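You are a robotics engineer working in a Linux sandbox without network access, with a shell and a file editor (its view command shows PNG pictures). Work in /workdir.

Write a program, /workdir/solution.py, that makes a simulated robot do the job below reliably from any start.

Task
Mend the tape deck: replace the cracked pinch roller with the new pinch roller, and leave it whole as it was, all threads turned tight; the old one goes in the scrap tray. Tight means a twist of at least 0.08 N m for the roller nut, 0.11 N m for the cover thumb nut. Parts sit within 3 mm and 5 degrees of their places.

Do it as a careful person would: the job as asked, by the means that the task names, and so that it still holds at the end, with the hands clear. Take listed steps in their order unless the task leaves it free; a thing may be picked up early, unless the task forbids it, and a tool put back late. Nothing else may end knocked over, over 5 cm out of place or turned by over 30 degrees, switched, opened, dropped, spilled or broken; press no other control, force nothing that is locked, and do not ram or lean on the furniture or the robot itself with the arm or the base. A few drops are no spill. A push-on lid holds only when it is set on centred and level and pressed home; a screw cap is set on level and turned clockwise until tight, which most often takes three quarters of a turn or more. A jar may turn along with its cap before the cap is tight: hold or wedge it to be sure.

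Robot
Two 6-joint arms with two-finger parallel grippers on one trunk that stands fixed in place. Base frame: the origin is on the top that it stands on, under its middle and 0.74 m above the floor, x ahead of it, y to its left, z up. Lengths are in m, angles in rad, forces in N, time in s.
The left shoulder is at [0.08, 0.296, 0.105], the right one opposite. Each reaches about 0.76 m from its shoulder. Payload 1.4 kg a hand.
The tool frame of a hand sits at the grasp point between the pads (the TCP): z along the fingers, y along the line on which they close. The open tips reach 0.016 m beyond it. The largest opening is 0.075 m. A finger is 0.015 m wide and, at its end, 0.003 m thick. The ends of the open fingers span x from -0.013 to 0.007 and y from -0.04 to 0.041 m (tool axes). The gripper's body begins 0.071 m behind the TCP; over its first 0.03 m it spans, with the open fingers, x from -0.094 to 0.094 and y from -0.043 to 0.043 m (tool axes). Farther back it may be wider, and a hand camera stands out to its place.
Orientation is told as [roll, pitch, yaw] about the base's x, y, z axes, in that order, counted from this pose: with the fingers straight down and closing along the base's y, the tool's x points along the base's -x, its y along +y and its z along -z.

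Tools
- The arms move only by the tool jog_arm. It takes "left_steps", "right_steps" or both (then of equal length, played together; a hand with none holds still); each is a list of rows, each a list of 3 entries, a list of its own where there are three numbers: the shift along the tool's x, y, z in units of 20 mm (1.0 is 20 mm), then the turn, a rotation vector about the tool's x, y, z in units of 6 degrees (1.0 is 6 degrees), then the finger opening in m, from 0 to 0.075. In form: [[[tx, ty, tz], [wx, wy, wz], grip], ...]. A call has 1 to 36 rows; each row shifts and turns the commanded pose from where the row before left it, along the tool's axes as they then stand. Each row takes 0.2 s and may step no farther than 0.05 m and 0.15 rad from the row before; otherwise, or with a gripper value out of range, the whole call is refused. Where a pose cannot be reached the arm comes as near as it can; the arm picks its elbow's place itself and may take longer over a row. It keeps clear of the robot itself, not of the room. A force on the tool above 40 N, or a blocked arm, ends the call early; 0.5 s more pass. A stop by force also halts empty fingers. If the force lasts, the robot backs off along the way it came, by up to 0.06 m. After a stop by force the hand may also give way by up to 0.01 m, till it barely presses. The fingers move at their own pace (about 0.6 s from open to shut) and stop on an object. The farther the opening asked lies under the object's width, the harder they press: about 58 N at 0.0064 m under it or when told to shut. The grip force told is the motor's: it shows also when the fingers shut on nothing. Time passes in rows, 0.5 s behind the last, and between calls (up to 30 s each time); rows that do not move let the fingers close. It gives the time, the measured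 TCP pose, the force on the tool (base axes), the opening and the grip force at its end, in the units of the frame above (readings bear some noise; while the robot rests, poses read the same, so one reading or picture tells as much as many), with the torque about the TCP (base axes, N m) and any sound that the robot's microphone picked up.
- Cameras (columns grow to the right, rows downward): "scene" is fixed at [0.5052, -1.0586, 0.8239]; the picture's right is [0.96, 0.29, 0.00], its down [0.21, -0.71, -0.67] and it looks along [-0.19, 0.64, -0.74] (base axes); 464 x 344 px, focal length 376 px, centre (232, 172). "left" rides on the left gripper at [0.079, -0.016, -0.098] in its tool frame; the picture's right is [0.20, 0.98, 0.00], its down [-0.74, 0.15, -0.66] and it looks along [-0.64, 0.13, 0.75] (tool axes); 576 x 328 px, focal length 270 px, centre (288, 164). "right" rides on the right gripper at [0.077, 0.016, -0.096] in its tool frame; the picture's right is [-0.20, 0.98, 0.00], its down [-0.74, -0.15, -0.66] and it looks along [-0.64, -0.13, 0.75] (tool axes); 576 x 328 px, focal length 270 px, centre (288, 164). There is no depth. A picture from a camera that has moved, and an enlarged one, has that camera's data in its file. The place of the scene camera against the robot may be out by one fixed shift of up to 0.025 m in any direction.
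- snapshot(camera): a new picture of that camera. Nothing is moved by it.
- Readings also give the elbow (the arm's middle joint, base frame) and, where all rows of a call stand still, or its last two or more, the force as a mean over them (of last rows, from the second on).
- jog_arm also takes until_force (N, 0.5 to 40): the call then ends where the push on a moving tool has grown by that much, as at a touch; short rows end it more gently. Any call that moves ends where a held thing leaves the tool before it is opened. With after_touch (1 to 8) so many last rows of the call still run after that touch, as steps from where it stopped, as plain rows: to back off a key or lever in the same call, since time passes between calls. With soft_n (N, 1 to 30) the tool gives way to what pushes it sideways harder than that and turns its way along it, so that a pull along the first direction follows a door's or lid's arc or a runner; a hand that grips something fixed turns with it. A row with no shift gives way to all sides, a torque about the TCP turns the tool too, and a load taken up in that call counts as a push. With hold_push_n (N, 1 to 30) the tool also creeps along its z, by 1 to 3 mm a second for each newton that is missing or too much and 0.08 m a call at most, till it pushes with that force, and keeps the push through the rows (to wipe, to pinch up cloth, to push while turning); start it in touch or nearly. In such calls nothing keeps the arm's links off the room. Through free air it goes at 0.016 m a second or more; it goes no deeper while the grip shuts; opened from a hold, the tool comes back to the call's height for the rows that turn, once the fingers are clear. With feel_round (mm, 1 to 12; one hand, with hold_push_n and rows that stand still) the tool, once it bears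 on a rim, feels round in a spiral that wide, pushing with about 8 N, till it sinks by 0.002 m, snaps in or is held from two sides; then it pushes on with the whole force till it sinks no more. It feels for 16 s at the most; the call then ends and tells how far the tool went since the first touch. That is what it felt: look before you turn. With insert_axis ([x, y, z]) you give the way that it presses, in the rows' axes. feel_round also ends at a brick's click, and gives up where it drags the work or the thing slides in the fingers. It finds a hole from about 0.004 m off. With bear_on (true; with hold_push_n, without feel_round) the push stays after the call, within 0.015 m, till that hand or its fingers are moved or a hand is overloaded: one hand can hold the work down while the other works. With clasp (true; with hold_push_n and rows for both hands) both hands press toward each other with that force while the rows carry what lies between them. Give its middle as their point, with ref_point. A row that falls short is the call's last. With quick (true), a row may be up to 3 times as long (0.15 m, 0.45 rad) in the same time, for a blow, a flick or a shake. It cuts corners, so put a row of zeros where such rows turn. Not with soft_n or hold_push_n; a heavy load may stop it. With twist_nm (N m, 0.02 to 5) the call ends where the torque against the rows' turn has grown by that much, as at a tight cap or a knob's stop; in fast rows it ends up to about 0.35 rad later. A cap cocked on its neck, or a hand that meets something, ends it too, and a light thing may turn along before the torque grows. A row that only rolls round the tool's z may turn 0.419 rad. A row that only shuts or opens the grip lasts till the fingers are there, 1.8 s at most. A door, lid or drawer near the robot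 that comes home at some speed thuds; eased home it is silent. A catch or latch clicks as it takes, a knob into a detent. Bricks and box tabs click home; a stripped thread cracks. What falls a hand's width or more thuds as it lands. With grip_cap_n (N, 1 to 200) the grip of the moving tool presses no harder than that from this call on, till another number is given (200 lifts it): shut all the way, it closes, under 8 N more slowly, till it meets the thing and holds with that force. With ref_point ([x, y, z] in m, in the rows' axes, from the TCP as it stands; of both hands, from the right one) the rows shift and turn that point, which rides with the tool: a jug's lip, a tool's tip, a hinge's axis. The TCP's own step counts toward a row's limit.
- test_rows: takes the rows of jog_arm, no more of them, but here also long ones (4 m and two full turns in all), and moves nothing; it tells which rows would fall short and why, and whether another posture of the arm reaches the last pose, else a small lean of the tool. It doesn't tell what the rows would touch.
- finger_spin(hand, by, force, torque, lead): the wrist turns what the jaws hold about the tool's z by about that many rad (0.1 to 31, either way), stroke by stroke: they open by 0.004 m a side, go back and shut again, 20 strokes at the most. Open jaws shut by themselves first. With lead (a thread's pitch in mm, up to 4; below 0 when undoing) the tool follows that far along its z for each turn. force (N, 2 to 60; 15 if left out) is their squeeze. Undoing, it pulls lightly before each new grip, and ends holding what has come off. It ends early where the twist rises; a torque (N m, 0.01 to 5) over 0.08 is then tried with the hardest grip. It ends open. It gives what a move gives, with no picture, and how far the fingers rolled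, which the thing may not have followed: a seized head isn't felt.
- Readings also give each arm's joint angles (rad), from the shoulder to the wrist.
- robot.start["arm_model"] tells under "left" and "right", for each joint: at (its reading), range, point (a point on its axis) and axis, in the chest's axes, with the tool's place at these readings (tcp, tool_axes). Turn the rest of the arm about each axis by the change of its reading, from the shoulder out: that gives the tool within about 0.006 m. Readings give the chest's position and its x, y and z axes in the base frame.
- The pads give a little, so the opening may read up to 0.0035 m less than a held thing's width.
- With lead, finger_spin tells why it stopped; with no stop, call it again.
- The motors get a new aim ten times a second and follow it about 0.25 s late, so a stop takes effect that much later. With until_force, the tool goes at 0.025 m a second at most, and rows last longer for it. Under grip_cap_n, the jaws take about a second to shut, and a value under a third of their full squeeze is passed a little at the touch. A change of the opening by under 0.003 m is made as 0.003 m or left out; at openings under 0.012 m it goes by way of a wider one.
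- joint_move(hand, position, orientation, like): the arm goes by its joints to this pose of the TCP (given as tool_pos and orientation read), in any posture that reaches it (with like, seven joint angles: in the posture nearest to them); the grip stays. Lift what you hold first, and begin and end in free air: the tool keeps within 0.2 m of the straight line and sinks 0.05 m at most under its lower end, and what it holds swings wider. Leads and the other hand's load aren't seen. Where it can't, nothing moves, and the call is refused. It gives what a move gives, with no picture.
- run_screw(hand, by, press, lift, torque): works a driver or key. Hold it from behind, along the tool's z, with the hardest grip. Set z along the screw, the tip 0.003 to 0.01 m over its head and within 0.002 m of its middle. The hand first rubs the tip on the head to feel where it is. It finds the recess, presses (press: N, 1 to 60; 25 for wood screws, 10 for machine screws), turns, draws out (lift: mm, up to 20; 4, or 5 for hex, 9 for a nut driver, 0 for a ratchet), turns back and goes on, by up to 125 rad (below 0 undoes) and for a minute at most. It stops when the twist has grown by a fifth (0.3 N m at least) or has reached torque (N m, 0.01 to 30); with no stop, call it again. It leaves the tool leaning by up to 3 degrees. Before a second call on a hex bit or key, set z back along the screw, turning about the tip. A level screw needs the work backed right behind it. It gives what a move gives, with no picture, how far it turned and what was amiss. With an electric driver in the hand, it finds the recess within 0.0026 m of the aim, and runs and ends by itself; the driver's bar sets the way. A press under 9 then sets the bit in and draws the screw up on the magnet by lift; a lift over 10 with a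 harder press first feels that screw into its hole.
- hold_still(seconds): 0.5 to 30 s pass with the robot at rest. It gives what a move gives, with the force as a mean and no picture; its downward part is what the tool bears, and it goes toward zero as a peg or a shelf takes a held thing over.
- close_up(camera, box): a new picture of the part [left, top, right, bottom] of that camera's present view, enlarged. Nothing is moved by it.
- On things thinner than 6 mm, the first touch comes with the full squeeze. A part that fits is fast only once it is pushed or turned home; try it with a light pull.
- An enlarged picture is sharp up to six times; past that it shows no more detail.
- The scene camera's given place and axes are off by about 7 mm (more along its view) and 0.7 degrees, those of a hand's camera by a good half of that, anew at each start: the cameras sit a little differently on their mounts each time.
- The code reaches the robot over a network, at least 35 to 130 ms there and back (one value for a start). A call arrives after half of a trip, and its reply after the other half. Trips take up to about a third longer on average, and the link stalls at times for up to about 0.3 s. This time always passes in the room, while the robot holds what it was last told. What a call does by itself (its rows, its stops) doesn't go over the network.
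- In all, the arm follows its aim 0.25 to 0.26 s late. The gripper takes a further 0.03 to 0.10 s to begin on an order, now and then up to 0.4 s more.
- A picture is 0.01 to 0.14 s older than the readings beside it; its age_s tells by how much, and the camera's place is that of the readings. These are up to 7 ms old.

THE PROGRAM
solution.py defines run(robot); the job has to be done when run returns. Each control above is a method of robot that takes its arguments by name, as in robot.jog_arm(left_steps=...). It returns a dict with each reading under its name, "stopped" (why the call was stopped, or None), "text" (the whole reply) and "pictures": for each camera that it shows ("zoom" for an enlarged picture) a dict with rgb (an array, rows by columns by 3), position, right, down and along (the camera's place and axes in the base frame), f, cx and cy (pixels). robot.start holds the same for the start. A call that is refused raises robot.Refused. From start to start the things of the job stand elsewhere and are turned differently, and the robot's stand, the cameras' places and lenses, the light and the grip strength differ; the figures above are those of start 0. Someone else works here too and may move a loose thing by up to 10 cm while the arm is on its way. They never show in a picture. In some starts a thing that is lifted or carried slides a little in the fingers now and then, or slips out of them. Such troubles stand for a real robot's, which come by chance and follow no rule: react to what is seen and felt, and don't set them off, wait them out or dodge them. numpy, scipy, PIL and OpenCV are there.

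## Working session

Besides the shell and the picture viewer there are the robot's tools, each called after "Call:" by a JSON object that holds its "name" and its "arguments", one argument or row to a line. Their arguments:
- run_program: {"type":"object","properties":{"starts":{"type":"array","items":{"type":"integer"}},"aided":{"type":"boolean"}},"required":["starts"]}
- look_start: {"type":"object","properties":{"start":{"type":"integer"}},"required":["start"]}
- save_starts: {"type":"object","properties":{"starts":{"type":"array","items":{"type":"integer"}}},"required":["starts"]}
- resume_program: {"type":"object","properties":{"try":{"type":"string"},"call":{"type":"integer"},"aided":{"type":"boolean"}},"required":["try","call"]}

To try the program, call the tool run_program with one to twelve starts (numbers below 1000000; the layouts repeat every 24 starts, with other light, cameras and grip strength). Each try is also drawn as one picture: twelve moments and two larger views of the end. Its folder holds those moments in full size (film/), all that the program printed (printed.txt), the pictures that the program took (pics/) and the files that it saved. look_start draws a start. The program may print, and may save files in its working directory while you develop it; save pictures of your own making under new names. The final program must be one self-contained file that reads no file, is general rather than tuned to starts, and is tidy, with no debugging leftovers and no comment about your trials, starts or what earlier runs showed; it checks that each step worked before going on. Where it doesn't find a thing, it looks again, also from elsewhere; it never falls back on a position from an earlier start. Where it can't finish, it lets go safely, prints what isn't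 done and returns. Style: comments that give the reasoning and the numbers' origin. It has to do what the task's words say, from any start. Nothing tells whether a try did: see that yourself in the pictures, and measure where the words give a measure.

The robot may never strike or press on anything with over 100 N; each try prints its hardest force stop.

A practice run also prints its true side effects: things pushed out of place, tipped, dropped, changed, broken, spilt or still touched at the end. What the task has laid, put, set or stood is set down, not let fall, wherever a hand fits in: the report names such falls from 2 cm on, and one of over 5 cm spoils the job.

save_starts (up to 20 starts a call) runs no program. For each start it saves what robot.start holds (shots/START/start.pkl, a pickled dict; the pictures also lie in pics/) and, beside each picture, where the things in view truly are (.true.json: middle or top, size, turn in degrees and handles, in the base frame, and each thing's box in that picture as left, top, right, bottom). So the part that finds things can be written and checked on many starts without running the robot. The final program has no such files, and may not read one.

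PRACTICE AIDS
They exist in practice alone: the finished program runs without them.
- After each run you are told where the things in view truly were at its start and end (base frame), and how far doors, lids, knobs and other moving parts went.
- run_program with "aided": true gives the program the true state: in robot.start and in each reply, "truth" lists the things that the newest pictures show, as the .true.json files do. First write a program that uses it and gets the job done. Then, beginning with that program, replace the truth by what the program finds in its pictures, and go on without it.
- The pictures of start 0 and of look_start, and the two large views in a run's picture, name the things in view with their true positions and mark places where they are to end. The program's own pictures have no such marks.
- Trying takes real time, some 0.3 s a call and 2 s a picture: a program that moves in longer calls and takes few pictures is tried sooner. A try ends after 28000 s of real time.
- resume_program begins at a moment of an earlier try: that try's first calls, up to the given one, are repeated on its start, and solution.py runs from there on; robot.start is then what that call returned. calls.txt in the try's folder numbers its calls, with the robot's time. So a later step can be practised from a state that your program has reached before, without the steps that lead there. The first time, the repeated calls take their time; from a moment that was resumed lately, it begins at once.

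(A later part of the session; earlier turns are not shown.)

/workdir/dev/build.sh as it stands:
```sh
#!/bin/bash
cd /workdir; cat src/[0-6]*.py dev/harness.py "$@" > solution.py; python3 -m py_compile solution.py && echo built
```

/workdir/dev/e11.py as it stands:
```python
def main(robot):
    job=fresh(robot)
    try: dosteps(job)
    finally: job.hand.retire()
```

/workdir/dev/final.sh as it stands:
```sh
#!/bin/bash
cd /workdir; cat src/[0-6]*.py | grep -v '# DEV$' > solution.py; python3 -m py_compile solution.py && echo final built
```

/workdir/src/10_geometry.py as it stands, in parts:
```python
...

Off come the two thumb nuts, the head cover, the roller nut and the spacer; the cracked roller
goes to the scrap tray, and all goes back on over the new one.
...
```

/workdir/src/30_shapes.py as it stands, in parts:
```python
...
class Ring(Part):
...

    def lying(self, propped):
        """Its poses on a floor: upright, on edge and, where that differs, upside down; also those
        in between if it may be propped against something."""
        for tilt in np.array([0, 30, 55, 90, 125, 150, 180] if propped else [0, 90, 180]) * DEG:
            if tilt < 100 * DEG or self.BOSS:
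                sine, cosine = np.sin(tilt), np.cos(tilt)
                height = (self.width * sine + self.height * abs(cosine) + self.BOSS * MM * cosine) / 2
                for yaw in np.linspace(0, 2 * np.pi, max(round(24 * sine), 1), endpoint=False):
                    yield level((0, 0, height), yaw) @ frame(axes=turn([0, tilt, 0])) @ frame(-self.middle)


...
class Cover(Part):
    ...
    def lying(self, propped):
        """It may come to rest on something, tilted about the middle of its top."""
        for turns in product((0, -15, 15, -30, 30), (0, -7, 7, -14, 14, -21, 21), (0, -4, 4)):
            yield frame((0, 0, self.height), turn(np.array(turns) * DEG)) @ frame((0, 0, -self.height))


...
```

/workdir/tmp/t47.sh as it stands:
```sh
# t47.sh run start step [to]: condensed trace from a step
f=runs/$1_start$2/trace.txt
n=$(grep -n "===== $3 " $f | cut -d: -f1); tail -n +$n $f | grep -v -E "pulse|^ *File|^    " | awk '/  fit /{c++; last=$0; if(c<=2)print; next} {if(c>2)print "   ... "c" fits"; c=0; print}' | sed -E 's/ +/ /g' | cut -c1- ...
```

```bash
cd /workdir; grep -E "DROP s|FLIPPED|RECOVERED|FAILED|EXAMINED|Lost:|Blocked:|Cramped:|MISS" runs/038_start*/trace.txt | sed -E 's/runs.038_start//; s/.trace.txt//; s/head cover//g' | cut -c1-130; grep -h -E "pull|turned 6" runs/038_start[0-3]/trace.txt | cut -c1-60
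```

```text
0:[188 367s] DROP s 0.38 LIES [('', [4.0, 84.0, 98.0], 23)]
0:[206 467s]   EXAMINED  askew [-4.1 84.  93.9] tilt 22
0:[225 519s] RECOVERED 169s [('', [7.0, 134.0, 89.0], 0)]
0:[238 537s] DROP s 0.35 LIES [('', [11.0, 88.0, 91.0], 7)]
0:[252 605s]   EXAMINED  askew [ 5.8 85.8 91.2] tilt 6
0:[269 655s] RECOVERED 132s [('', [6.0, 136.0, 88.0], 0)]
0:[281 673s] DROP s 0.81 LIES [('', [-31.0, 116.0, 96.0], 174)]
0:[281 673s] FLIPPED
1:[183 380s] DROP s 0.87 LIES [('', [-33.0, 103.0, 99.0], 172)]
1:[183 380s] FLIPPED
2:[185 371s] DROP s 0.25 LIES [('', [-8.0, 107.0, 89.0], 6)]
2:[196 411s]   EXAMINED  askew [-5.7 98.1 91. ] tilt 6
2:[213 459s] RECOVERED 104s [('', [-2.0, 141.0, 87.0], 0)]
2:[224 476s] DROP s 0.32 LIES [('', [-2.0, 98.0, 90.0], 7)]
2:[240 547s]   EXAMINED  askew [-1.8 92.2 87. ] tilt 4
2:[257 590s] RECOVERED 128s [('', [-3.0, 142.0, 87.0], 0)]
2:[269 609s] DROP s 0.68 LIES [('', [-8.0, 55.0, 96.0], 24)]
2:[278 618s]   EXAMINED  askew [-5.5 45.8 96.7] tilt 24
2:[296 668s] RECOVERED 74s [('', [-3.0, 141.0, 87.0], 0)]
2:[308 686s] DROP s 0.49 LIES [('', [-8.0, 84.0, 96.0], 23)]
2:[322 754s]   EXAMINED  askew [-5.2 75.1 96.8] tilt 23
2:[339 805s] RECOVERED 134s [('', [-3.0, 140.0, 87.0], 0)]
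3:[179 361s] DROP s 0.33 LIES [('', [-9.0, 81.0, 98.0], 23)]
3:[193 432s]   EXAMINED  askew [-6.6 84.7 96.8] tilt 24
3:[211 485s] RECOVERED 138s [('', [-1.0, 130.0, 89.0], 0)]
3:[223 503s] DROP s 0.46 LIES [('', [-9.0, 71.0, 99.0], 23)]
3:[240 569s]   EXAMINED  askew [-5.8 75.2 97.8] tilt 23
3:[257 621s] RECOVERED 133s [('', [-1.0, 129.0, 90.0], 0)]
3:[271 641s] DROP s 0.59 LIES [('', [-31.0, 91.0, 106.0], 90)]
3:[271 641s] FLIPPED
4:[187 362s] DROP s 0.72 LIES [('', [-15.0, 63.0, 102.0], 70)]
4:[187 362s] FLIPPED
5:[14 17s] MISS err [-4.6 -2.6 -2.9] yaw 82.4 tilt [ 0.2 -1.8] F 0.3 0.1 -0.9 M 0.03 0.03 -0.01 w 75.1 0.1
5:[204 382s] DROP s 0.90 LIES [('', [-19.0, 2.0, 99.0], 28)]
5:[225 511s] MISS err [-4.6 -0.2 -4.1] yaw 36.0 tilt [ 1.7 -4.1] F -0.7 0.5 -1.0 M 0.02 0.01 0.01 w 3.4 0.1
5:[232 540s]   EXAMINED  askew [-6.7 13.4 94.9] tilt 27
5:[251 591s] RECOVERED 232s [('', [-13.0, 123.0, 89.0], 0)]
5:[266 611s] DROP s 0.16 LIES [('', [-10.0, 103.0, 89.0], 0)]
5:[279 649s]   EXAMINED  stands [  4.4 111.9  87.6] tilt 1
5:[295 696s] RECOVERED 101s [('', [-12.0, 123.0, 89.0], 0)]
5:[309 716s] DROP s 0.69 LIES [('', [-22.0, 36.0, 99.0], 24)]
5:[318 725s]   EXAMINED  askew [-8.1 46.1 94.5] tilt 21
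5:[338 774s] RECOVERED 75s [('', [-12.0, 123.0, 90.0], 0)]
5:[342 781s] MISS err [2.4 1.5 5.7] yaw 90.1 tilt [ 0.7 -0.5] F -0.8 0.4 0.2 M 0.01 0.03 -0.01 w 70.6 0.1
5:[352 792s] DROP s 0.14 LIES [('', [-18.0, 103.0, 90.0], 0)]
5:[365 833s]   EXAMINED  stands [ -3.7 113.1  87.6] tilt 0
5:[381 880s] RECOVERED 103s [('', [-13.0, 124.0, 90.0], 0)]
6:[193 374s] DROP s 0.26 LIES [('', [-17.0, 90.0, 91.0], 0)]
6:[206 416s]   EXAMINED  stands [ -4.8 107.5  87.6] tilt 0
6:[222 465s] RECOVERED 109s [('', [-11.0, 116.0, 91.0], 0)]
6:[237 485s] DROP s 0.18 LIES [('', [-12.0, 97.0, 91.0], 0)]
6:[246 494s]   EXAMINED  stands [  0.5 112.9  86.4] tilt 0
6:[266 546s] RECOVERED 78s [('', [-10.0, 118.0, 91.0], 0)]
6:[267 548s] MISS err [1.  2.3 6. ] yaw 90.0 tilt [ 3.8 -3.4] F 0.1 0.4 1.0 M 0.04 -0.01 0.03 w 70.6 0.0
6:[279 565s] DROP s 0.69 LIES [('', [-8.0, 59.0, 103.0], 7)]
6:[288 574s]   EXAMINED  askew [  5.9  76.4 100.9] tilt 7
6:<run_path>.Lost: the  is lost
6:[316 660s]   EXAMINED  stands [ 13.5 129.9  88.9] tilt 0
6:[317 686s] RECOVERED 114s [('', [2.0, 113.0, 92.0], 0)]
6:[329 704s] DROP s 0.68 LIES [('', [3.0, 35.0, 104.0], 22)]
6:[338 714s]   EXAMINED  askew [19.6 54.6 98.4] tilt 20
6:[340 742s] MISS err [-4.7 -3.  -3.2] yaw 21.9 tilt [-10.1 -17. ] F -1.4 -0.4 0.0 M -0.01 0.01 -0.02 w 75.0 0.1
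6:[357 766s] RECOVERED 77s [('', [-10.0, 117.0, 92.0], 0)]
7:[177 353s] DROP s 0.96 LIES [('', [10.0, 12.0, 103.0], 1)]
7:[182 355s]   EXAMINED  stands [ -0.8  -0.1 105.6] tilt 0
7:[199 386s] RECOVERED 50s [('', [10.0, 144.0, 86.0], 0)]
7:[213 406s] DROP s 0.42 LIES [('', [6.0, 91.0, 95.0], 23)]
7:[227 476s]   EXAMINED  askew [-2.9 80.  97.5] tilt 23
7:[244 527s] RECOVERED 137s [('', [9.0, 144.0, 87.0], 0)]
7:[256 546s] DROP s 0.83 LIES [('', [-20.0, 130.0, 95.0], 174)]
7:[256 546s] FLIPPED
8:[188 382s] DROP s 0.22 LIES [('', [1.0, 101.0, 89.0], 0)]
8:[199 422s]   EXAMINED  stands [ -2.5 107.3  87.4] tilt 1
8:[216 473s] RECOVERED 107s [('', [4.0, 127.0, 89.0], 0)]
8:[228 493s] DROP s 0.67 LIES [('', [4.0, 50.0, 103.0], 10)]
8:[235 502s]   EXAMINED  askew [  1.9  56.6 103.2] tilt 10
8:[253 556s] RECOVERED 79s [('', [5.0, 125.0, 89.0], 0)]
8:[266 576s] DROP s 0.78 LIES [('', [-10.0, 50.0, 103.0], 76)]
8:[266 576s] FLIPPED
9:[184 375s] DROP s 0.71 LIES [('', [-29.0, 123.0, 93.0], 174)]
9:[184 375s] FLIPPED
[64 137s] turned 6.07 err [-0.5  0.1 -1.2] yaw 161.5 tilt [-
[69 147s] pull 0.5 err [-0.1 -0.1  0.5] yaw -93.9 tilt [ 0.5
[71 151s] turned 6.37 err [1.6 0.9 0.1] yaw 14.4 tilt [0.5 0
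[76 160s] pull 6.7 err [-0.9 -0.6  6.7] yaw -93.7 tilt [ 1. 
[137 293s] pull 0.9 err [-0.3  0.8  0.9] yaw -102.7 tilt [-0
[139 299s] turned 6.30 err [ 0.9  1.4 -0.2] yaw 77.7 tilt [0
[143 307s] pull 5.0 err [-0.5 -0.4  5. ] yaw -102.7 tilt [ 0
[62 141s] turned 6.00 err [-0.1  1.  -0.8] yaw 165.4 tilt [-
[67 152s] pull 0.0 err [-0.1 -0.2  0. ] yaw -86.9 tilt [ 0.1
[69 156s] turned 6.30 err [ 0.3  1.4 -1.1] yaw 22.7 tilt [1.
[74 166s] pull 6.3 err [-0.7 -0.4  6.3] yaw -86.8 tilt [ 1.3
[133 302s] pull 0.1 err [ 0.1 -0.4  0.1] yaw -95.7 tilt [-0.
[135 307s] turned 6.30 err [-0.   1.6 -0.7] yaw 116.5 tilt [
[139 317s] pull 5.6 err [-0.6 -0.   5.6] yaw -95.7 tilt [ 0.
[62 137s] turned 6.07 err [-0.2  0.6 -1.1] yaw 161.7 tilt [-
[66 146s] pull 0.7 err [-0.4 -0.1  0.7] yaw -93.7 tilt [ 0.7
[68 151s] turned 6.37 err [ 0.5  0.9 -1.6] yaw 14.4 tilt [-0
[73 160s] pull 6.1 err [-0.7 -0.4  6.1] yaw -93.7 tilt [ 1.5
[138 300s] pull 0.5 err [-0.2  0.5  0.5] yaw -102.9 tilt [-0
[140 305s] turned 6.30 err [ 0.9  1.6 -1.5] yaw 62.0 tilt [1
[144 314s] pull 5.6 err [-0.9  0.7  5.6] yaw -102.9 tilt [ 0
[63 137s] turned 6.07 err [-0.7  1.1 -1.1] yaw 162.6 tilt [-
[68 148s] pull 0.3 err [-0.2 -0.2  0.3] yaw -92.9 tilt [ 0.5
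[70 152s] turned 6.37 err [ 0.7  1.  -0.6] yaw 15.8 tilt [1.
[75 160s] pull 6.3 err [-0.8 -0.5  6.3] yaw -92.9 tilt [ 0.9
[134 293s] pull 0.4 err [ 0.1 -0.4  0.4] yaw -101.9 tilt [-0
[136 298s] turned 6.30 err [ 0.1  2.2 -1.4] yaw 81.6 tilt [0
[140 307s] pull 5.1 err [-0.7 -0.2  5.1] yaw -101.7 tilt [ 0
```

```bash
cd /workdir && cp -r src tmp/src_039 && dev/build.sh dev/e11.py
```

```text
built
```

Call:
{"name": "run_program", "arguments": {
  "starts": [240,241,242,243,244,245,246,247,248,249,250,251],
  "aided": true
}}

```text
start 240: the program ran to its end; ended at 1207 s after 714 calls; force stops 0; side effects: none; picture: runs/039_start240/film.png
truly, at the start (base frame, m): new pinch roller middle [0.117, -0.137, 0.007], turned -136.0 degrees; head cover middle [0.298, -0.381, 0.09], turned -45.0 degrees; cover thumb nut middle [0.249, -0.331, 0.116], turned -45.0 degrees; cover thumb nut middle [0.348, -0.43, 0.116], turned -69.0 degrees; deck scrap top [0.442, -0.64, 0.004], turned -82.0 degrees; tape deck middle [0.361, -0.318, 0.062], turned -45.0 degrees; scrap tray middle [0.442, -0.64, 0.013], turned -82.0 degrees; leaflet middle [0.55, -0.099, 0.133], turned -43.0 degrees
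truly, at the end (base frame, m): head cover middle [0.297, -0.38, 0.089], turned -46.0 degrees; cover thumb nut middle [0.249, -0.331, 0.116], turned 179.0 degrees; cover thumb nut middle [0.348, -0.43, 0.116], turned 154.0 degrees; cracked pinch roller middle [0.444, -0.637, 0.011], turned -22.0 degrees; deck scrap top [0.442, -0.64, 0.004], turned -82.0 degrees; tape deck middle [0.361, -0.318, 0.062], turned -45.0 degrees; scrap tray middle [0.442, -0.64, 0.013], turned -82.0 degrees; leaflet middle [0.55, -0.099, 0.133], turned -43.0 degrees

start 241: the program ran to its end; ended at 1237 s after 715 calls; force stops 0; side effects: none; picture: runs/039_start241/film.png
truly, at the start (base frame, m): new pinch roller middle [0.157, -0.18, 0.007], turned -26.0 degrees; head cover middle [0.298, -0.38, 0.09], turned -45.0 degrees; cover thumb nut middle [0.249, -0.331, 0.116], turned -45.0 degrees; cover thumb nut middle [0.348, -0.43, 0.116], turned -45.0 degrees; deck scrap top [0.493, -0.567, 0.004], turned -54.0 degrees; tape deck middle [0.361, -0.318, 0.062], turned -45.0 degrees; scrap tray middle [0.493, -0.567, 0.013], turned -54.0 degrees
truly, at the end (base frame, m): head cover middle [0.297, -0.38, 0.089], turned -45.0 degrees; cover thumb nut middle [0.249, -0.331, 0.116], turned 179.0 degrees; cover thumb nut middle [0.348, -0.43, 0.116], turned 165.0 degrees; cracked pinch roller middle [0.488, -0.563, 0.011], turned 128.0 degrees; deck scrap top [0.493, -0.567, 0.004], turned -54.0 degrees; tape deck middle [0.361, -0.318, 0.062], turned -45.0 degrees; scrap tray middle [0.493, -0.567, 0.013], turned -54.0 degrees; leaflet middle [0.633, -0.158, 0.133], turned -51.0 degrees

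start 242: the program ran to its end; ended at 1172 s after 694 calls; force stops 0; side effects: none; picture: runs/039_start242/film.png
truly, at the start (base frame, m): new pinch roller middle [0.159, -0.162, 0.007], turned -79.0 degrees; head cover middle [0.298, -0.38, 0.09], turned -45.0 degrees; cover thumb nut middle [0.249, -0.331, 0.116], turned -45.0 degrees; cover thumb nut middle [0.348, -0.43, 0.116], turned -45.0 degrees; deck scrap top [0.488, -0.604, 0.004], turned -54.0 degrees; tape deck middle [0.361, -0.318, 0.062], turned -45.0 degrees; scrap tray middle [0.488, -0.604, 0.013], turned -54.0 degrees; leaflet middle [0.557, -0.086, 0.133], turned -52.0 degrees
truly, at the end (base frame, m): head cover middle [0.297, -0.38, 0.089], turned -45.0 degrees; cover thumb nut middle [0.249, -0.331, 0.116], turned 106.0 degrees; cover thumb nut middle [0.348, -0.43, 0.116], turned 173.0 degrees; cracked pinch roller middle [0.486, -0.607, 0.011], turned 123.0 degrees; deck scrap top [0.488, -0.604, 0.004], turned -54.0 degrees; tape deck middle [0.361, -0.318, 0.062], turned -45.0 degrees; scrap tray middle [0.488, -0.604, 0.013], turned -54.0 degrees; leaflet middle [0.557, -0.086, 0.133], turned -52.0 degrees

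start 243: the program ran to its end; ended at 1256 s after 710 calls; force stops 0; side effects: none; picture: runs/039_start243/film.png
truly, at the start (base frame, m): new pinch roller middle [0.228, -0.086, 0.007], turned -89.0 degrees; head cover middle [0.298, -0.381, 0.09], turned -45.0 degrees; cover thumb nut middle [0.249, -0.331, 0.116], turned -45.0 degrees; cover thumb nut middle [0.348, -0.43, 0.116], turned -43.0 degrees; deck scrap top [0.586, -0.521, 0.004], turned -68.0 degrees; tape deck middle [0.361, -0.319, 0.062], turned -45.0 degrees; scrap tray middle [0.586, -0.521, 0.013], turned -68.0 degrees
truly, at the end (base frame, m): head cover middle [0.297, -0.38, 0.089], turned -45.0 degrees; cover thumb nut middle [0.348, -0.43, 0.116], turned -164.0 degrees; cracked pinch roller middle [0.584, -0.522, 0.011], turned 134.0 degrees; deck scrap top [0.586, -0.52, 0.004], turned -68.0 degrees; tape deck middle [0.361, -0.319, 0.062], turned -45.0 degrees; scrap tray middle [0.586, -0.52, 0.013], turned -68.0 degrees; leaflet middle [0.652, -0.186, 0.133], turned -40.0 degrees

start 244: the program ran to its end; ended at 1200 s after 714 calls; force stops 0; side effects: none; picture: runs/039_start244/film.png
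truly, at the start (base frame, m): new pinch roller middle [0.172, -0.109, 0.007], turned -103.0 degrees; head cover middle [0.298, -0.38, 0.09], turned -45.0 degrees; cover thumb nut middle [0.249, -0.331, 0.116], turned -45.0 degrees; cover thumb nut middle [0.348, -0.43, 0.116], turned -68.0 degrees; deck scrap top [0.571, -0.492, 0.004], turned -47.0 degrees; tape deck middle [0.361, -0.318, 0.062], turned -45.0 degrees; scrap tray middle [0.571, -0.492, 0.013], turned -47.0 degrees
truly, at the end (base frame, m): head cover middle [0.297, -0.38, 0.089], turned -45.0 degrees; cover thumb nut middle [0.249, -0.331, 0.116], turned 175.0 degrees; cover thumb nut middle [0.348, -0.43, 0.116], turned 162.0 degrees; cracked pinch roller middle [0.565, -0.5, 0.011], turned 136.0 degrees; deck scrap top [0.571, -0.492, 0.004], turned -47.0 degrees; tape deck middle [0.361, -0.318, 0.062], turned -45.0 degrees; scrap tray middle [0.571, -0.492, 0.013], turned -47.0 degrees; leaflet middle [0.558, -0.144, 0.133], turned -45.0 degrees

start 245: the program ran to its end; ended at 1344 s after 823 calls; force stops 0; side effects: none; picture: runs/039_start245/film.png
truly, at the start (base frame, m): new pinch roller middle [0.121, -0.14, 0.007], turned 118.0 degrees; head cover middle [0.298, -0.38, 0.09], turned -45.0 degrees; cover thumb nut middle [0.249, -0.331, 0.116], turned -45.0 degrees; cover thumb nut middle [0.348, -0.43, 0.116], turned -45.0 degrees; deck scrap top [0.616, -0.512, 0.004], turned -69.0 degrees; tape deck middle [0.361, -0.318, 0.062], turned -45.0 degrees; leaflet middle [0.556, -0.095, 0.133], turned -43.0 degrees
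truly, at the end (base frame, m): head cover middle [0.298, -0.38, 0.089], turned -45.0 degrees; cover thumb nut middle [0.249, -0.331, 0.116], turned -179.0 degrees; cover thumb nut middle [0.348, -0.43, 0.116], turned -17.0 degrees; cracked pinch roller middle [0.611, -0.512, 0.011], turned 133.0 degrees; deck scrap top [0.611, -0.507, 0.004], turned -70.0 degrees; tape deck middle [0.361, -0.318, 0.062], turned -45.0 degrees; scrap tray middle [0.611, -0.507, 0.013], turned -70.0 degrees; leaflet middle [0.556, -0.095, 0.133], turned -43.0 degrees

start 246: the program ran to its end; ended at 1231 s after 746 calls; force stops 0; side effects: none; picture: runs/039_start246/film.png
truly, at the start (base frame, m): new pinch roller middle [0.258, -0.114, 0.007], turned -122.0 degrees; head cover middle [0.298, -0.38, 0.09], turned -45.0 degrees; cover thumb nut middle [0.249, -0.331, 0.116], turned -45.0 degrees; cover thumb nut middle [0.348, -0.43, 0.116], turned -45.0 degrees; deck scrap top [0.511, -0.561, 0.004], turned -25.0 degrees; tape deck middle [0.361, -0.318, 0.062], turned -45.0 degrees; leaflet middle [0.514, -0.026, 0.133], turned -51.0 degrees; scrap tray middle [0.511, -0.561, 0.013], turned -25.0 degrees
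truly, at the end (base frame, m): head cover middle [0.298, -0.38, 0.089], turned -45.0 degrees; cover thumb nut middle [0.348, -0.43, 0.116], turned 178.0 degrees; cracked pinch roller middle [0.501, -0.561, 0.011], turned 129.0 degrees; deck scrap top [0.511, -0.561, 0.004], turned -25.0 degrees; tape deck middle [0.361, -0.318, 0.062], turned -45.0 degrees; scrap tray middle [0.511, -0.561, 0.013], turned -25.0 degrees; leaflet middle [0.514, -0.026, 0.133], turned -51.0 degrees

start 247: the program ran to its end; ended at 1277 s after 793 calls; force stops 0; side effects: none; picture: runs/039_start247/film.png
truly, at the start (base frame, m): new pinch roller middle [0.212, -0.037, 0.007], turned 164.0 degrees; head cover middle [0.298, -0.38, 0.089], turned -45.0 degrees; cover thumb nut middle [0.249, -0.331, 0.116], turned -45.0 degrees; cover thumb nut middle [0.348, -0.43, 0.116], turned -71.0 degrees; deck scrap top [0.633, -0.484, 0.004], turned -83.0 degrees; tape deck middle [0.361, -0.318, 0.062], turned -45.0 degrees
truly, at the end (base frame, m): head cover middle [0.297, -0.38, 0.089], turned -46.0 degrees; cover thumb nut middle [0.249, -0.331, 0.116], turned 177.0 degrees; cover thumb nut middle [0.348, -0.43, 0.116], turned 158.0 degrees; cracked pinch roller middle [0.632, -0.489, 0.011], turned 134.0 degrees; deck scrap top [0.634, -0.484, 0.004], turned -83.0 degrees; tape deck middle [0.361, -0.318, 0.062], turned -45.0 degrees; scrap tray middle [0.634, -0.484, 0.013], turned -83.0 degrees; leaflet middle [0.595, -0.113, 0.133], turned -37.0 degrees

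start 248: the program ran to its end; ended at 1158 s after 670 calls; force stops 0; side effects: none; picture: runs/039_start248/film.png
truly, at the start (base frame, m): new pinch roller middle [0.129, -0.156, 0.007], turned -18.0 degrees; head cover middle [0.298, -0.38, 0.09], turned -45.0 degrees; cover thumb nut middle [0.249, -0.331, 0.116], turned -45.0 degrees; cover thumb nut middle [0.348, -0.43, 0.116], turned -45.0 degrees; deck scrap top [0.465, -0.633, 0.004], turned -22.0 degrees; tape deck middle [0.361, -0.318, 0.062], turned -45.0 degrees; scrap tray middle [0.465, -0.633, 0.013], turned -22.0 degrees
truly, at the end (base frame, m): head cover middle [0.298, -0.381, 0.089], turned -45.0 degrees; cover thumb nut middle [0.348, -0.43, 0.116], turned 176.0 degrees; cracked pinch roller middle [0.46, -0.629, 0.011], turned -19.0 degrees; deck scrap top [0.465, -0.633, 0.004], turned -22.0 degrees; tape deck middle [0.361, -0.318, 0.062], turned -45.0 degrees; scrap tray middle [0.465, -0.633, 0.013], turned -22.0 degrees; leaflet middle [0.587, -0.147, 0.133], turned -40.0 degrees

start 249: the program ran to its end; ended at 1215 s after 733 calls; force stops 0; side effects: none; picture: runs/039_start249/film.png
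truly, at the start (base frame, m): new pinch roller middle [0.243, -0.057, 0.007], turned 58.0 degrees; head cover middle [0.298, -0.381, 0.09], turned -45.0 degrees; cover thumb nut middle [0.249, -0.331, 0.116], turned -45.0 degrees; cover thumb nut middle [0.348, -0.43, 0.117], turned 11.0 degrees; deck scrap top [0.585, -0.599, 0.004], turned -35.0 degrees; tape deck middle [0.361, -0.318, 0.062], turned -45.0 degrees; scrap tray middle [0.585, -0.599, 0.013], turned -35.0 degrees
truly, at the end (base frame, m): head cover middle [0.298, -0.38, 0.089], turned -45.0 degrees; cover thumb nut middle [0.249, -0.331, 0.116], turned 179.0 degrees; cover thumb nut middle [0.348, -0.43, 0.116], turned -125.0 degrees; cracked pinch roller middle [0.592, -0.594, 0.011], turned -6.0 degrees; deck scrap top [0.587, -0.599, 0.004], turned -35.0 degrees; tape deck middle [0.361, -0.318, 0.062], turned -45.0 degrees; scrap tray middle [0.587, -0.599, 0.013], turned -35.0 degrees; leaflet middle [0.657, -0.193, 0.133], turned -50.0 degrees

start 250: the program ran to its end; ended at 1327 s after 753 calls; force stops 0; side effects: none; picture: runs/039_start250/film.png
truly, at the start (base frame, m): new pinch roller middle [0.132, -0.087, 0.007], turned 5.0 degrees; head cover middle [0.298, -0.38, 0.09], turned -45.0 degrees; cover thumb nut middle [0.249, -0.331, 0.116], turned -45.0 degrees; cover thumb nut middle [0.348, -0.43, 0.116], turned -65.0 degrees; deck scrap top [0.567, -0.568, 0.004], turned -22.0 degrees; tape deck middle [0.361, -0.318, 0.062], turned -45.0 degrees; leaflet middle [0.521, -0.026, 0.133], turned -46.0 degrees; scrap tray middle [0.567, -0.568, 0.013], turned -22.0 degrees
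truly, at the end (base frame, m): head cover middle [0.297, -0.38, 0.089], turned -45.0 degrees; cover thumb nut middle [0.249, -0.331, 0.116], turned 175.0 degrees; cover thumb nut middle [0.348, -0.43, 0.116], turned 153.0 degrees; cracked pinch roller middle [0.569, -0.562, 0.011], turned -3.0 degrees; deck scrap top [0.565, -0.569, 0.004], turned -22.0 degrees; tape deck middle [0.361, -0.318, 0.062], turned -45.0 degrees; scrap tray middle [0.565, -0.569, 0.013], turned -22.0 degrees; leaflet middle [0.521, -0.026, 0.133], turned -46.0 degrees

start 251: the program ran to its end; ended at 1254 s after 746 calls; force stops 0; side effects: none; picture: runs/039_start251/film.png
truly, at the start (base frame, m): new pinch roller middle [0.024, -0.121, 0.007], turned 19.0 degrees; head cover middle [0.298, -0.38, 0.09], turned -45.0 degrees; cover thumb nut middle [0.249, -0.331, 0.116], turned -45.0 degrees; cover thumb nut middle [0.348, -0.43, 0.116], turned -45.0 degrees; deck scrap top [0.428, -0.657, 0.004], turned -45.0 degrees; tape deck middle [0.361, -0.318, 0.062], turned -45.0 degrees; scrap tray middle [0.428, -0.657, 0.013], turned -45.0 degrees; leaflet middle [0.521, -0.035, 0.133], turned -54.0 degrees
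truly, at the end (base frame, m): head cover middle [0.298, -0.381, 0.089], turned -45.0 degrees; cover thumb nut middle [0.348, -0.43, 0.116], turned 175.0 degrees; cracked pinch roller middle [0.421, -0.657, 0.011], turned -27.0 degrees; deck scrap top [0.428, -0.657, 0.004], turned -45.0 degrees; tape deck middle [0.361, -0.318, 0.062], turned -45.0 degrees; scrap tray middle [0.428, -0.657, 0.013], turned -45.0 degrees; leaflet middle [0.521, -0.035, 0.133], turned -54.0 degrees
```

```bash
cd /workdir; cat > tmp/t52.sh <<'E'
# t52.sh run: events + tightening summary
for d in runs/$1_start*; do s=${d#*_start}; f=$d/trace.txt
 echo "$s: last step $(grep STATE $f | tail -1 | awk '{print $4}') | $(grep -E "SLID|HUNT|left the tool|Lost:|Blocked:|Cramped:|Failure:" $f | grep -v 'HUNT new' | sed -E 's/<run_path>.//; s/ +/ /g; s/ [0-9]+s\]/]/' | cut -c1-60 | tr '\n' ';' | cut -c1-330) | sunk $(grep -c sunk $f) hunts $(grep -c HUNT $f)"
done
E
bash tmp/t52.sh 039; cat tmp/t26.py
```

```text
240: last step s13 |  | sunk 6 hunts 1
241: last step s13 |  | sunk 6 hunts 1
242: last step s13 |  | sunk 6 hunts 1
243: last step s13 |  | sunk 6 hunts 1
244: last step s13 |  | sunk 6 hunts 1
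245: last step s13 | [152] !! jog_arm {'stopped': 'stopped in row 16 (right hand);Lost: the right thumb nut is lost;[152] HUNT right thumb nut; | sunk 6 hunts 2
246: last step s13 |  | sunk 7 hunts 1
247: last step s13 | Lost: the new roller is lost; | sunk 6 hunts 2
248: last step s13 |  | sunk 6 hunts 1
249: last step s13 |  | sunk 6 hunts 1
250: last step s13 | [307] !! jog_arm {'stopped': 'stopped in row 12 (right hand);Lost: the new roller is lost; | sunk 6 hunts 2
251: last step s13 | Blocked: the hand is blocked; | sunk 6 hunts 2
import re,glob,sys,ast
for d in sorted(glob.glob(f'runs/{sys.argv[1]}_start*')):
    txt=open(d+'/trace.txt').read()
    print(d)
    for part in txt.split('=====')[1:]:
        if 'screw on' not in part[:20]: continue
        name=part.split('\n')[0][12:]
        seq=[]
        for l in part.split('\n'):
            m=re.search(r"\[\(.*\)\]",l)
            t=re.search(r'turned ([\d.-]+)',l)
            if t: seq.append('t'+t[1])
            if m:
                items=ast.literal_eval(m[0])
                w=re.search(r'wrench (\S+)',l)
                pick=[i for i in items if i[1][2]>0.09]
                pick=sorted(pick,key=lambda i:i[1][0]);
                if pick:
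                    i=pick[-1] if 'right' in name else pick[0]
                    seq.append(('w%s:'%w[1] if w else '')+'%d'%i[2])
        print('  ',name[:12],' '.join(seq[:2]),'...',' '.join(s for s in seq[-22:]))
```

```bash
cd /workdir && sed -i 's/items=ast.literal_eval(m\[0\])/items=eval(m[0],{"np":__import__("numpy")})/' tmp/t26.py && python3 tmp/t26.py 039 | sed -E 's/^(.{16}).*(t[56]\.[0-9]+ -?[0-9]+ w)/\1 \2/' | cut -c1-170; ls -l --time-style=full-iso runs/039_start*/film.png | awk '{print $7,$9}'
```

```text
runs/039_start240
    the roller   t6.01 156 w0.09:155 w0.03:156 w0.00:156 w0.29:155 w0.39:155
    the left th  t6.07 -167 w0.12:-170 w0.20:-174 w0.18:-176 w0.18:-176 w0.18:-177 w0.22:-177 w0.09:-177 w0.03:-177 w0.15:-177 w0.19:-178 w0.30:-179 w0.31:179
    the right t  t6.09 171 w0.11:167 w0.19:163 w0.20:160 w0.25:157 w0.30:154
runs/039_start241
    the roller   t6.03 -157 w0.04:-157 w0.25:-157 w0.36:-157
    the left th  t6.01 -169 w0.14:-172 w0.19:-175 w0.24:-178 w0.31:179
    the right t  t6.09 180 w0.14:176 w0.25:172 w0.17:169 w0.29:166 w0.27:165
runs/039_start242
    the roller   t6.01 -155 w0.25:-155 w0.44:-155
    the left th  t6.14 120 w0.13:116 w0.22:112 w0.30:109 w0.28:106
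    the right t  t6.05 -173 w0.17:-177 w0.18:179 w0.14:178 w0.09:177 w0.03:177 w0.10:177 w0.24:176 w0.32:173
runs/039_start243
    the roller   t6.02 -135 w0.21:-136 w0.08:-135 w0.01:-135 w0.06:-135 w0.28:-136 w0.37:-136
    the left th  t6.06 -165 w0.16:-168 w0.21:-171 w0.23:-172 w0.18:-173 w0.12:-173 w0.01:-173 w0.00:-173 w0.14:-173 w0.19:-175 w0.27:-176 w0.29:-178
    the right t  t6.08 -145 w0.16:-149 w0.20:-153 w0.20:-157 w0.24:-160 w0.23:-160 w0.18:-161 w0.17:-161 w0.08:-161 w0.03:-161 w0.06:-161 w0.28:-162 w0.30:-164
runs/039_start244
    the roller   t6.04 -136 w0.16:-137 w0.09:-137 w0.01:-137 w0.06:-137 w0.22:-137 w0.35:-137
    the left th  t6.09 -169 w0.18:-173 w0.17:-176 w0.19:-180 w0.20:179 w0.22:178 w0.09:178 w0.09:178 w0.02:178 w-0.01:178 w0.21:178 w0.29:177 w0.36:175
    the right t  t6.08 -179 w0.10:177 w0.15:172 w0.16:169 w0.15:168 w0.10:168 w0.07:168 w0.00:168 w0.07:168 w0.22:167 w0.25:164 w0.32:162
runs/039_start245
    the roller   t6.09 -154 w0.09:-156 w0.19:-159 w0.32:-159 w0.39:-159
    the left th  t6.01 -168 w0.21:-172 w0.18:-175 w0.26:-178 w0.24:-179
    the right t  t6.04 0 w0.20:-4 w0.19:-7 w0.22:-11 w0.22:-12 w0.16:-12 w0.11:-13 w0.06:-13 w0.00:-13 w0.02:-13 w0.23:-13 w0.27:-15 w0.27:-17
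runs/039_start246
    the roller   t6.04 -99 w0.20:-99 w0.17:-99 w0.02:-99 w0.00:-99 w0.23:-99 w0.45:-99
    the left th  t6.01 -170 w0.16:-173 w0.25:-177 w0.32:180
    the right t  t6.14 -170 w0.08:-173 w0.05:-173 w-0.05:-173 w0.07:-173 w0.19:-176 w0.25:-179 w0.28:178
runs/039_start247
    the roller   t6.09 175 w0.39:175 w0.35:175
    the left th  t6.15 -172 w0.16:-175 w0.23:-179 w0.26:178 w0.25:177
    the right t  t6.06 171 w0.20:168 w0.20:164 w0.30:161 w0.30:159
runs/039_start248
    the roller   t6.06 -143 w0.35:-144 w0.31:-144
    the left th  t6.07 -167 w0.13:-171 w0.28:-175 w0.23:-178 w0.27:179 w0.24:178
    the right t  t6.06 -168 w0.08:-169 w-0.05:-169 w0.09:-169 w0.11:-173 w0.13:-176 w0.19:-179 w0.24:178 w0.24:176
runs/039_start249
    the roller   t6.03 -137 w0.11:-137 w0.12:-137 w0.02:-137 w0.06:-137 w0.22:-137 w0.36:-137
    the left th  t6.07 -167 w0.19:-171 w0.21:-174 w0.19:-178 w0.16:-178 w0.17:-178 w0.11:-179 w0.06:-179 w-0.04:-179 w0.17:-179 w0.23:-179 w0.26:180 w0.28:179
    the right t  t6.07 -109 w0.14:-113 w0.20:-116 w0.27:-120 w0.16:-120 w0.13:-121 w0.14:-121 w0.02:-121 w0.02:-121 w0.17:-121 w0.27:-123 w0.33:-125
runs/039_start250
    the roller   t6.06 151 w0.26:151 w0.19:151 w0.10:151 w-0.06:151 w0.14:151 w0.36:151 w0.41:151
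    the left th  t6.09 -169 w0.18:-172 w0.18:-176 w0.28:-179 w0.19:179 w0.19:178 w0.22:178 w0.14:177 w0.15:177 w0.06:177 w-0.04:177 w0.20:177 w0.28:176 w0.30:175
    the right t  t6.11 169 w0.08:167 w0.17:163 w0.19:160 w0.22:158 w0.33:156 w0.30:153
runs/039_start251
    the roller   t6.00 172 w0.43:172 w0.46:172
    the left th  t6.08 121 w0.18:117 w0.20:114 w0.28:111 w0.30:108
    the right t  t6.07 -177 w0.21:-177 w0.12:-178 w0.03:-178 w-0.01:-178 w0.13:-178 w0.23:180 w0.32:177 w0.29:175
00:00:00.000000000 runs/039_start240/film.png
00:00:00.000000000 runs/039_start241/film.png
00:00:00.000000000 runs/039_start242/film.png
00:00:00.000000000 runs/039_start243/film.png
00:00:00.000000000 runs/039_start244/film.png
00:00:00.000000000 runs/039_start245/film.png
00:00:00.000000000 runs/039_start246/film.png
00:00:00.000000000 runs/039_start247/film.png
00:00:00.000000000 runs/039_start248/film.png
00:00:00.000000000 runs/039_start249/film.png
00:00:00.000000000 runs/039_start250/film.png
00:00:00.000000000 runs/039_start251/film.png
```

```bash
cd /workdir && bash tmp/t47.sh 039 251 7 | awk '/===== 9/{exit} {print}' | cut -c1-150 | grep -v -E "^\[[0-9]+ [0-9]+s\] (look|search)" | head -60; echo; bash tmp/t47.sh 039 247 8 | awk '/===== 9/{exit} {print}' | cut -c1-150 | head -70
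```

```text
[266 520s] ===== 7 put the cracked roller in the scrap tray
[270 526s] tray 1.28 [ 269. -109.4 14. ] 96
[274 531s] fit cracked roller 0.92 110/120 [20. -4. 73.4] d [ 0.2 -0.1 -0.1] [-0. 0. -0.] 
[274 531s] fit cracked roller 0.92 110/120 [20. -4. 73.4] d [ 0.2 -0.1 -0.1] [-0. 0. -0.] 
[277 535s] at cracked roller err [-0.3 -0. 0.5] yaw 90.1 tilt [-0.4 0. ] F 0.0 -0.4 0.5 M 0.03 0.02 0.03 w 46.6 0.1
[280 536s] fit cracked roller 0.82 80/120 [20. -4. 73.4] d [ 0.1 0. -0. ] [-0. -0. 0.] 
[280 536s] holds p [19.9 -3.7 92. ] yaw 90.2 tilt [-0.2 0. ] F 0.2 0.3 0.4 M -0.03 -0.04 -0.01 w 30.9 21.5 held [ 0.2 -0.1 18.6]
[281 540s] slid p [ 19.1 -3.6 125.1] yaw 90.3 tilt [-0.2 -0.1] F -1.5 -0.1 -0.6 M 0.0 0.0 -0.01 w 30.9 21.1 [-0.8 0.1 -1.5]
[282 540s] chose room 10 lean 0 roll -80
[286 548s] tray 1.28 [ 293. -112.4 14. ] 0
[287 548s] chose room 10 lean 0 roll 110
[289 555s] MISS err [-2.5 1.5 -9.9] yaw 110.3 tilt [ -0.2 -11.3] F -1.1 1.0 -1.4 M -0.02 -0.01 -0.02 w 30.9 21.1
[291 558s] tray 1.34 [ 290. -100.4 14. ] 0
[292 561s] MISS err [ 1.1 -0.2 8.3] yaw 107.9 tilt [-0. -0.8] F -2.1 1.8 0.4 M -0.02 0.05 -0.03 w 30.9 21.5
[292 561s] in tray err [ 1.1 -0.2 3.3] yaw 107.9 tilt [-0. -0.8] F -2.1 1.8 0.4 M -0.02 0.05 -0.03 w 30.9 21.5
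[294 564s] MISS err [2.7 0.4 8.9] yaw 108.5 tilt [ 0.1 -3.2] F 1.2 -1.5 1.0 M 0.0 0.02 0.02 w 46.9 0.0
[296 564s] fit cracked roller 0.79 95/120 [ 287.3 -112.2 10.2] d [ 1.7 -2.7 6.2] [ 0. -0. 0.] 
[296 564s] fit cracked roller 0.28 34/120 [ 284.4 -112.3 3.7] d [-0.2 0.2 -0.3] [-0. -0. 0.] 
[296 564s] STATE s7 real 1299
[296 564s] ===== 8 put on the new roller
[296 564s] HUNT new roller
[301 574s] fit new roller 0.90 130/145 [-381.7 -5.8 1.2] d [1.2 0.2 1.2] [0. 0. 0.] 
[307 574s] chose room 10 lean 0 roll -80
[311 582s] fit new roller 0.94 136/145 [-383.8 -7. 3.2] d [-1.1 -1.1 2.1] [ 0. 0. -0.] 
[311 582s] fit new roller 0.94 136/145 [-383.8 -7. 3.2] d [-2.1 -1.1 2.1] [0. 0. 0.] 
[312 584s] !! jog_arm {'right hand out of reach, approached as far as the arm can': "row 3 (row 3: the arm would meet the robot's body; short by 0.006
[313 584s] !! jog_arm {'right hand out of reach, approached as far as the arm can': "row 1 (row 1: the arm would meet the robot's body; short by 0.011
[314 585s] !! jog_arm {'right hand out of reach, approached as far as the arm can': "row 1 (row 1: the arm would meet the robot's body; short by 0.012
[314 585s] MISS err [-2.8 2.5 10.1] yaw 71.9 tilt [0.5 0.6] F 0.7 -0.1 1.0 M -0.02 0.0 0.06 w 47.3 0.0
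[315 587s] LOST ach_for(thing)
<run_path>.Blocked: the hand is blocked

[315 587s] HUNT new roller
[320 598s] fit new roller 0.13 19/145 [19.9 -3.8 74.6] d [0.1 0.1 1.1] [-0. 0. -0.] 
[320 598s] fit new roller 0.17 25/145 [20. -3.9 81. ] d [ 0.2 -0. -1.4] [-0. 0. -0.] 
 ... 24 fits
[325 605s] fit new roller 0.92 133/145 [-382.4 -5.9 1.4] d [0.5 0.1 1.4] [ 0. 0. -0.] 
[326 605s] fit new roller 0.94 189/145 [-383.2 -6. 0.3] d [-0.1 0.4 0.3] [ 1. -0.3 2.4] tilt 1
 ... 15 fits
[326 605s] EXAMINED new roller stands [-383.3 -6.1 6.8] tilt 1
[331 605s] chose room 10 lean 0 roll 80
[335 613s] fit new roller 0.89 129/145 [-383.2 -5.8 5. ] d [2.1 2.1 5. ] [-0. 0. -0.] 
[335 613s] fit new roller 0.90 130/145 [-383.1 -5.8 5. ] d [0.1 0.1 5. ] [ 0. 0. -0.] 
[337 616s] at new roller err [-0.7 0.1 0.6] yaw -127.3 tilt [0.5 0.7] F -0.2 0.6 0.0 M 0.04 -0.01 0.02 w 47.4 0.2
[340 618s] fit new roller 0.93 112/145 [-383.6 -5.9 5.3] d [-0. -0.4 0.2] [0. 0. 0.] 
[340 618s] holds p [-383.5 -5.7 23.6] yaw -127.2 tilt [0.5 0.5] F 0.3 -0.5 0.5 M 0.06 0.06 0.04 w 30.9 21.6 held [-0.3 0.3 18.4]
[345 628s] fit new roller 0.75 92/145 [-0.3 0.3 18.4] d [ 0. -0.1 0. ] [ 0. -0. 0.] 
[348 630s] fit new roller 0.84 102/145 [-0.3 0.2 18.4] d [-0.1 -0. 0. ] [ 0. -0. 0.] 
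[348 630s] lined [-1.1 -1.6 -0.8] [-0.2 0.1 -0.1]
[353 634s] fit new roller 0.81 99/145 [-0.3 0.2 18.4] d [0. 0. 0.] [ 0. -0. 0.] 
[353 634s] lined [ 0.4 -0.2 0.3] [ 0.3 -0.5 -0. ]
[354 636s] sunk p [ 19.4 -3.6 115.6] yaw 90.9 tilt [-1.3 1.2] F -0.9 0.6 -0.7 M 0.01 -0.01 0.01 w 30.9 21.4 [-1.1 0.2 -4.9]
[355 639s] slid p [19.3 -4.1 92.7] yaw 90.9 tilt [ 0. -1.1] F -0.9 -0.3 1.0 M 0.01 -0.02 0.03 w 30.9 21.5 [ 0.6 -0. 2.8]
[358 640s] fit new roller 0.81 117/145 [19.9 -3.5 73.7] d [0.1 0.4 0.2] [-0. 0. 0.] 
[358 640s] STATE s8 real 1424

[297 565s] ===== 8 put on the new roller
[297 565s] HUNT new roller
[301 574s] look 0.00 0 [0. 0. 0.] [0. 0. 0.]
[301 574s] search new roller 0.88 [-311.8 185.6 13. ]
[301 574s] search new roller 0.13 [-178.8 158.6 81.5]
[301 574s] search new roller 0.00 [-129.8 142.6 86.5]
[301 574s] search new roller -1.00 [-575.8 -202.4 123.1]
[302 574s] fit new roller 0.94 137/145 [-311.5 184.5 1.2] d [ 0.3 -1.1 1.2] [-0. 0. 0.] 
[304 574s] chose room 10 lean 0 roll 50
[307 581s] look 0.00 0 [0. 0. 0.] [0. 0. 0.]
[307 581s] search new roller 0.07 [-302.5 177.5 14.2]
[307 581s] LOST k (most recent call last):
<run_path>.Lost: the new roller is lost

[307 581s] HUNT new roller
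[310 589s] look 0.96 269 [ 1. -1.8 0.2] [-0.1 0.1 -0.1]
[311 589s] fit new roller 0.12 18/145 [20. -4. 71.2] d [ 0.2 -0.1 -2.3] [-0. 0. 0.] 
[311 589s] fit new roller 0.19 27/145 [20.1 -3.9 81.9] d [ 0.3 -0. -0.5] [-0. 0. 0.] 
 ... 24 fits
[315 595s] look 0.22 12 [ 0.2 -0.9 -0.8] [-0.3 0.1 -0.2]
[315 595s] search new roller 0.93 [-308.6 121.2 13. ]
[315 595s] search new roller 0.19 [-65.6 175.2 81.5]
[315 595s] search new roller 0.22 [-110.6 152.2 86.5]
[315 595s] search new roller 0.00 [-20.6 195.2 123.1]
[316 595s] fit new roller 0.77 111/145 [-308.9 120.9 1.8] d [-0.3 -0.4 1.8] [-0. 0. -0.] 
[317 595s] fit new roller 0.82 164/145 [-309.9 121.5 -0. ] d [-0.3 -0.1 -0. ] [-0.2 1.5 2.7] tilt 2
 ... 15 fits
[317 595s] EXAMINED new roller askew [-307.9 119.7 11.7] tilt 2
[318 595s] chose room 10 lean 0 roll 0
[321 601s] look 0.00 0 [0. 0. 0.] [0. 0. 0.]
[322 601s] fit new roller 0.94 186/145 [-309.1 120.6 1.2] d [-1. 0.8 -3.9] [ 0.2 0.1 -2.4] tilt 2
[328 609s] at new roller err [ 0.4 -0.2 -0.8] yaw 112.7 tilt [ 0. -0.2] F 0.1 0.3 -0.9 M -0.05 -0.03 0.02 w 46.7 0.1
[331 610s] fit new roller 0.78 124/145 [-309.1 121.5 -0.1] d [-0.2 0.8 -1.4] [-0.1 -0.1 0. ] tilt 2
[331 610s] holds p [-308.7 120.5 17.9] yaw 112.8 tilt [ 0. -0.2] F 0.2 -0.2 0.3 M -0.04 0.03 0.01 w 31.4 22.0 held [-1.1 0.1 18. ]
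[332 610s] chose room 10 lean 1 roll -90
[336 619s] look 0.93 165 [ 1. -2.1 0.2] [-0.5 -0.4 -0. ]
[337 622s] laid err [ 0. -0.2 -2. ] yaw -42.8 tilt [1. 0.5] F 0.9 -0.4 1.7 M 0.0 0.03 0.01 w 31.4 21.8 slant -1 lean 1
[342 627s] look 0.86 209 [1. 0. 0.3] [-0. 0.1 -0.2]
[343 627s] fit new roller 0.78 155/145 [ 0.3 131.2 108.6] d [ 0.8 -0.7 -1.5] [-0.3 0.1 -0. ] tilt 0
[343 627s] fit new roller 0.38 75/145 [ 4.9 127. 123.9] d [-0.7 -2.4 0.7] [-11.4 3.3 -4.4] tilt 60
 ... 14 fits
[343 627s] EXAMINED new roller stands [ 0.3 131.2 115.1] tilt 0
[344 627s] chose room 10 lean 0 roll 0
[347 632s] look 0.92 141 [-0.2 1.4 0.6] [ 0.1 -0.3 0.1]
[347 632s] search new roller 0.80 [ -0.7 131.2 123.1]
[348 632s] fit new roller 0.82 119/145 [ -0.9 131.4 110. ] d [-0.2 0.2 -0.1] [-0. 0. -0.] 
[348 632s] fit new roller 0.82 119/145 [ -0.9 131.4 110. ] d [-1.2 0.2 -0.1] [-0. 0. -0.1] 
[350 634s] look 0.92 125 [-0.6 0.8 0.1] [0. 0.1 0.1]
[354 638s] at new roller err [0. 0. 0.4] yaw 47.1 tilt [-0.1 -0. ] F -0.2 -0.3 -0.3 M 0.01 0.02 -0.01 w 47.4 0.0
[356 640s] look 0.91 128 [-0.3 0. -0.1] [-0. -0.1 0.1]
[357 640s] fit new roller 0.96 115/145 [ -1.3 131.6 109.9] d [-0.1 0. -0.1] [-0. 0. -0.] 
[357 640s] holds p [ -1.2 131.6 128.4] yaw 47.1 tilt [-0.1 -0.1] F 0.7 0.8 -1.0 M 0.0 0.0 -0.03 w 30.1 21.3 held [-0. 0.1 18.5]
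[361 646s] look 0.94 235 [-0.7 0.3 -1.1] [ 0.4 0.4 -0. ]
[362 646s] fit new roller 0.64 77/145 [-0. 0.2 18.5] d [-0. 0. -0.] [-0. -0. 0.] 
[364 647s] look 0.92 214 [-0.2 0.2 -0. ] [ 0.1 0.1 -0.1]
[365 647s] fit new roller 0.62 75/145 [-0. 0.1 18.5] d [-0. -0.1 0. ] [-0. 0. -0.] 
[365 647s] lined [ 1.9 -0.9 0.9] [-0.4 -0.5 0.1]
[374 655s] look 0.93 207 [ 0.2 -0.2 -0.2] [-0. 0. -0.]
[375 655s] fit new roller 0.71 85/145 [-0.1 0.1 18.6] d [-0.1 -0. 0. ] [-0. 0. -0.] 
[375 655s] lined [-0.8 0.5 0.1] [0.1 0.3 0. ]
[378 658s] look 0.92 214 [-0.3 0.8 0. ] [-0. -0.1 0.1]
[379 658s] fit new roller 0.66 79/145 [-0.1 0.1 18.6] d [-0. -0. 0.] [-0. 0. -0.] 
[379 658s] lined [ 0.2 -1. 0.5] [-0.4 0.1 0. ]
[385 663s] look 0.93 213 [ 0.1 -0.4 -0.2] [-0. 0.1 -0. ]
[386 663s] fit new roller 0.62 74/145 [-0.1 0.1 18.7] d [-0. 0. 0.] [-0. 0. -0.] 
[386 663s] lined [-0. 0.4 0.2] [0. 0.2 0. ]
[387 665s] sunk p [ 19.6 -3.8 115.1] yaw 90.1 tilt [-1. 1.2] F -0.7 -1.1 -0.2 M 0.01 0.01 -0.02 w 30.1 21.8 [-0.7 -0.1 -5.6]
[388 668s] slid p [19.5 -4. 91.8] yaw 90.2 tilt [ 0.1 -0.3] F -0.2 1.0 0.5 M 0.03 -0.02 0.02 w 30.1 21.5 [0.4 0.1 1.6]
[390 669s] look 0.90 151 [ 0.1 -0.3 0.6] [-0. -0. -0.2]
[391 669s] fit new roller 0.54 78/145 [19.3 -3.8 73.4] d [-0.5 0.1 -0.1] [ 0. -0. -0.] 
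```

```bash
cd /workdir && grep -h -o -E "'(sound|sounds|heard)[^}]*" runs/03[5-9]*/trace.txt | sort | uniq -c | head; dev/final.sh && python3 tmp/lint.py; wc -l solution.py; grep -n -E "\b(log|show|truth|open|pickle)\(" solution.py; awk 'length>120' solution.py | wc -l; cp solution.py tmp/final_040.py; rm -rf tmp/src_040; cp -r src tmp/src_040
```

```text
      1 'heard': 'thud'
final built
never read: ['run']
undefined: []
unused in lying ['propped']
long: [] lines 1835
['        colour = cv2.GaussianBlur(np.log(self.colour + 20), (0, 0), 0.8)', "        print('The pinch roller is replaced, and all three nuts are tight.')", "        print(f'Stopped: {trouble}. Not done:', '; '.join(name for name, _ in steps))"]
1835 solution.py
355:        colour = cv2.GaussianBlur(np.log(self.colour + 20), (0, 0), 0.8)
0
```

```bash
cd /workdir && python3 - <<'E'
p='src/30_shapes.py';s=open(p).read()
a='''    def lying(self, propped):
        """It may come to rest on something'''
assert s.count(a)==1
s=s.replace(a,a.replace('propped','_propped'));open(p,'w').write(s)
p='src/50_eyes.py';s=open(p).read()
print([l for l in s.split('\n') if 'lying(' in l])
E
```

```text
['        view, ways, finds = self.view(), list(ring.lying(propped=False)), []', '        hidden, ways, cell = self.hand_mask(picture), list(thing.lying(propped=True)), 0.005 * thing.radius() ** 0.5']
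```

```bash
cd /workdir && cp tmp/src_040/30_shapes.py src/30_shapes.py && diff -r src tmp/src_040 && dev/final.sh && cmp solution.py tmp/final_040.py && echo same
```

```text
final built
same
```

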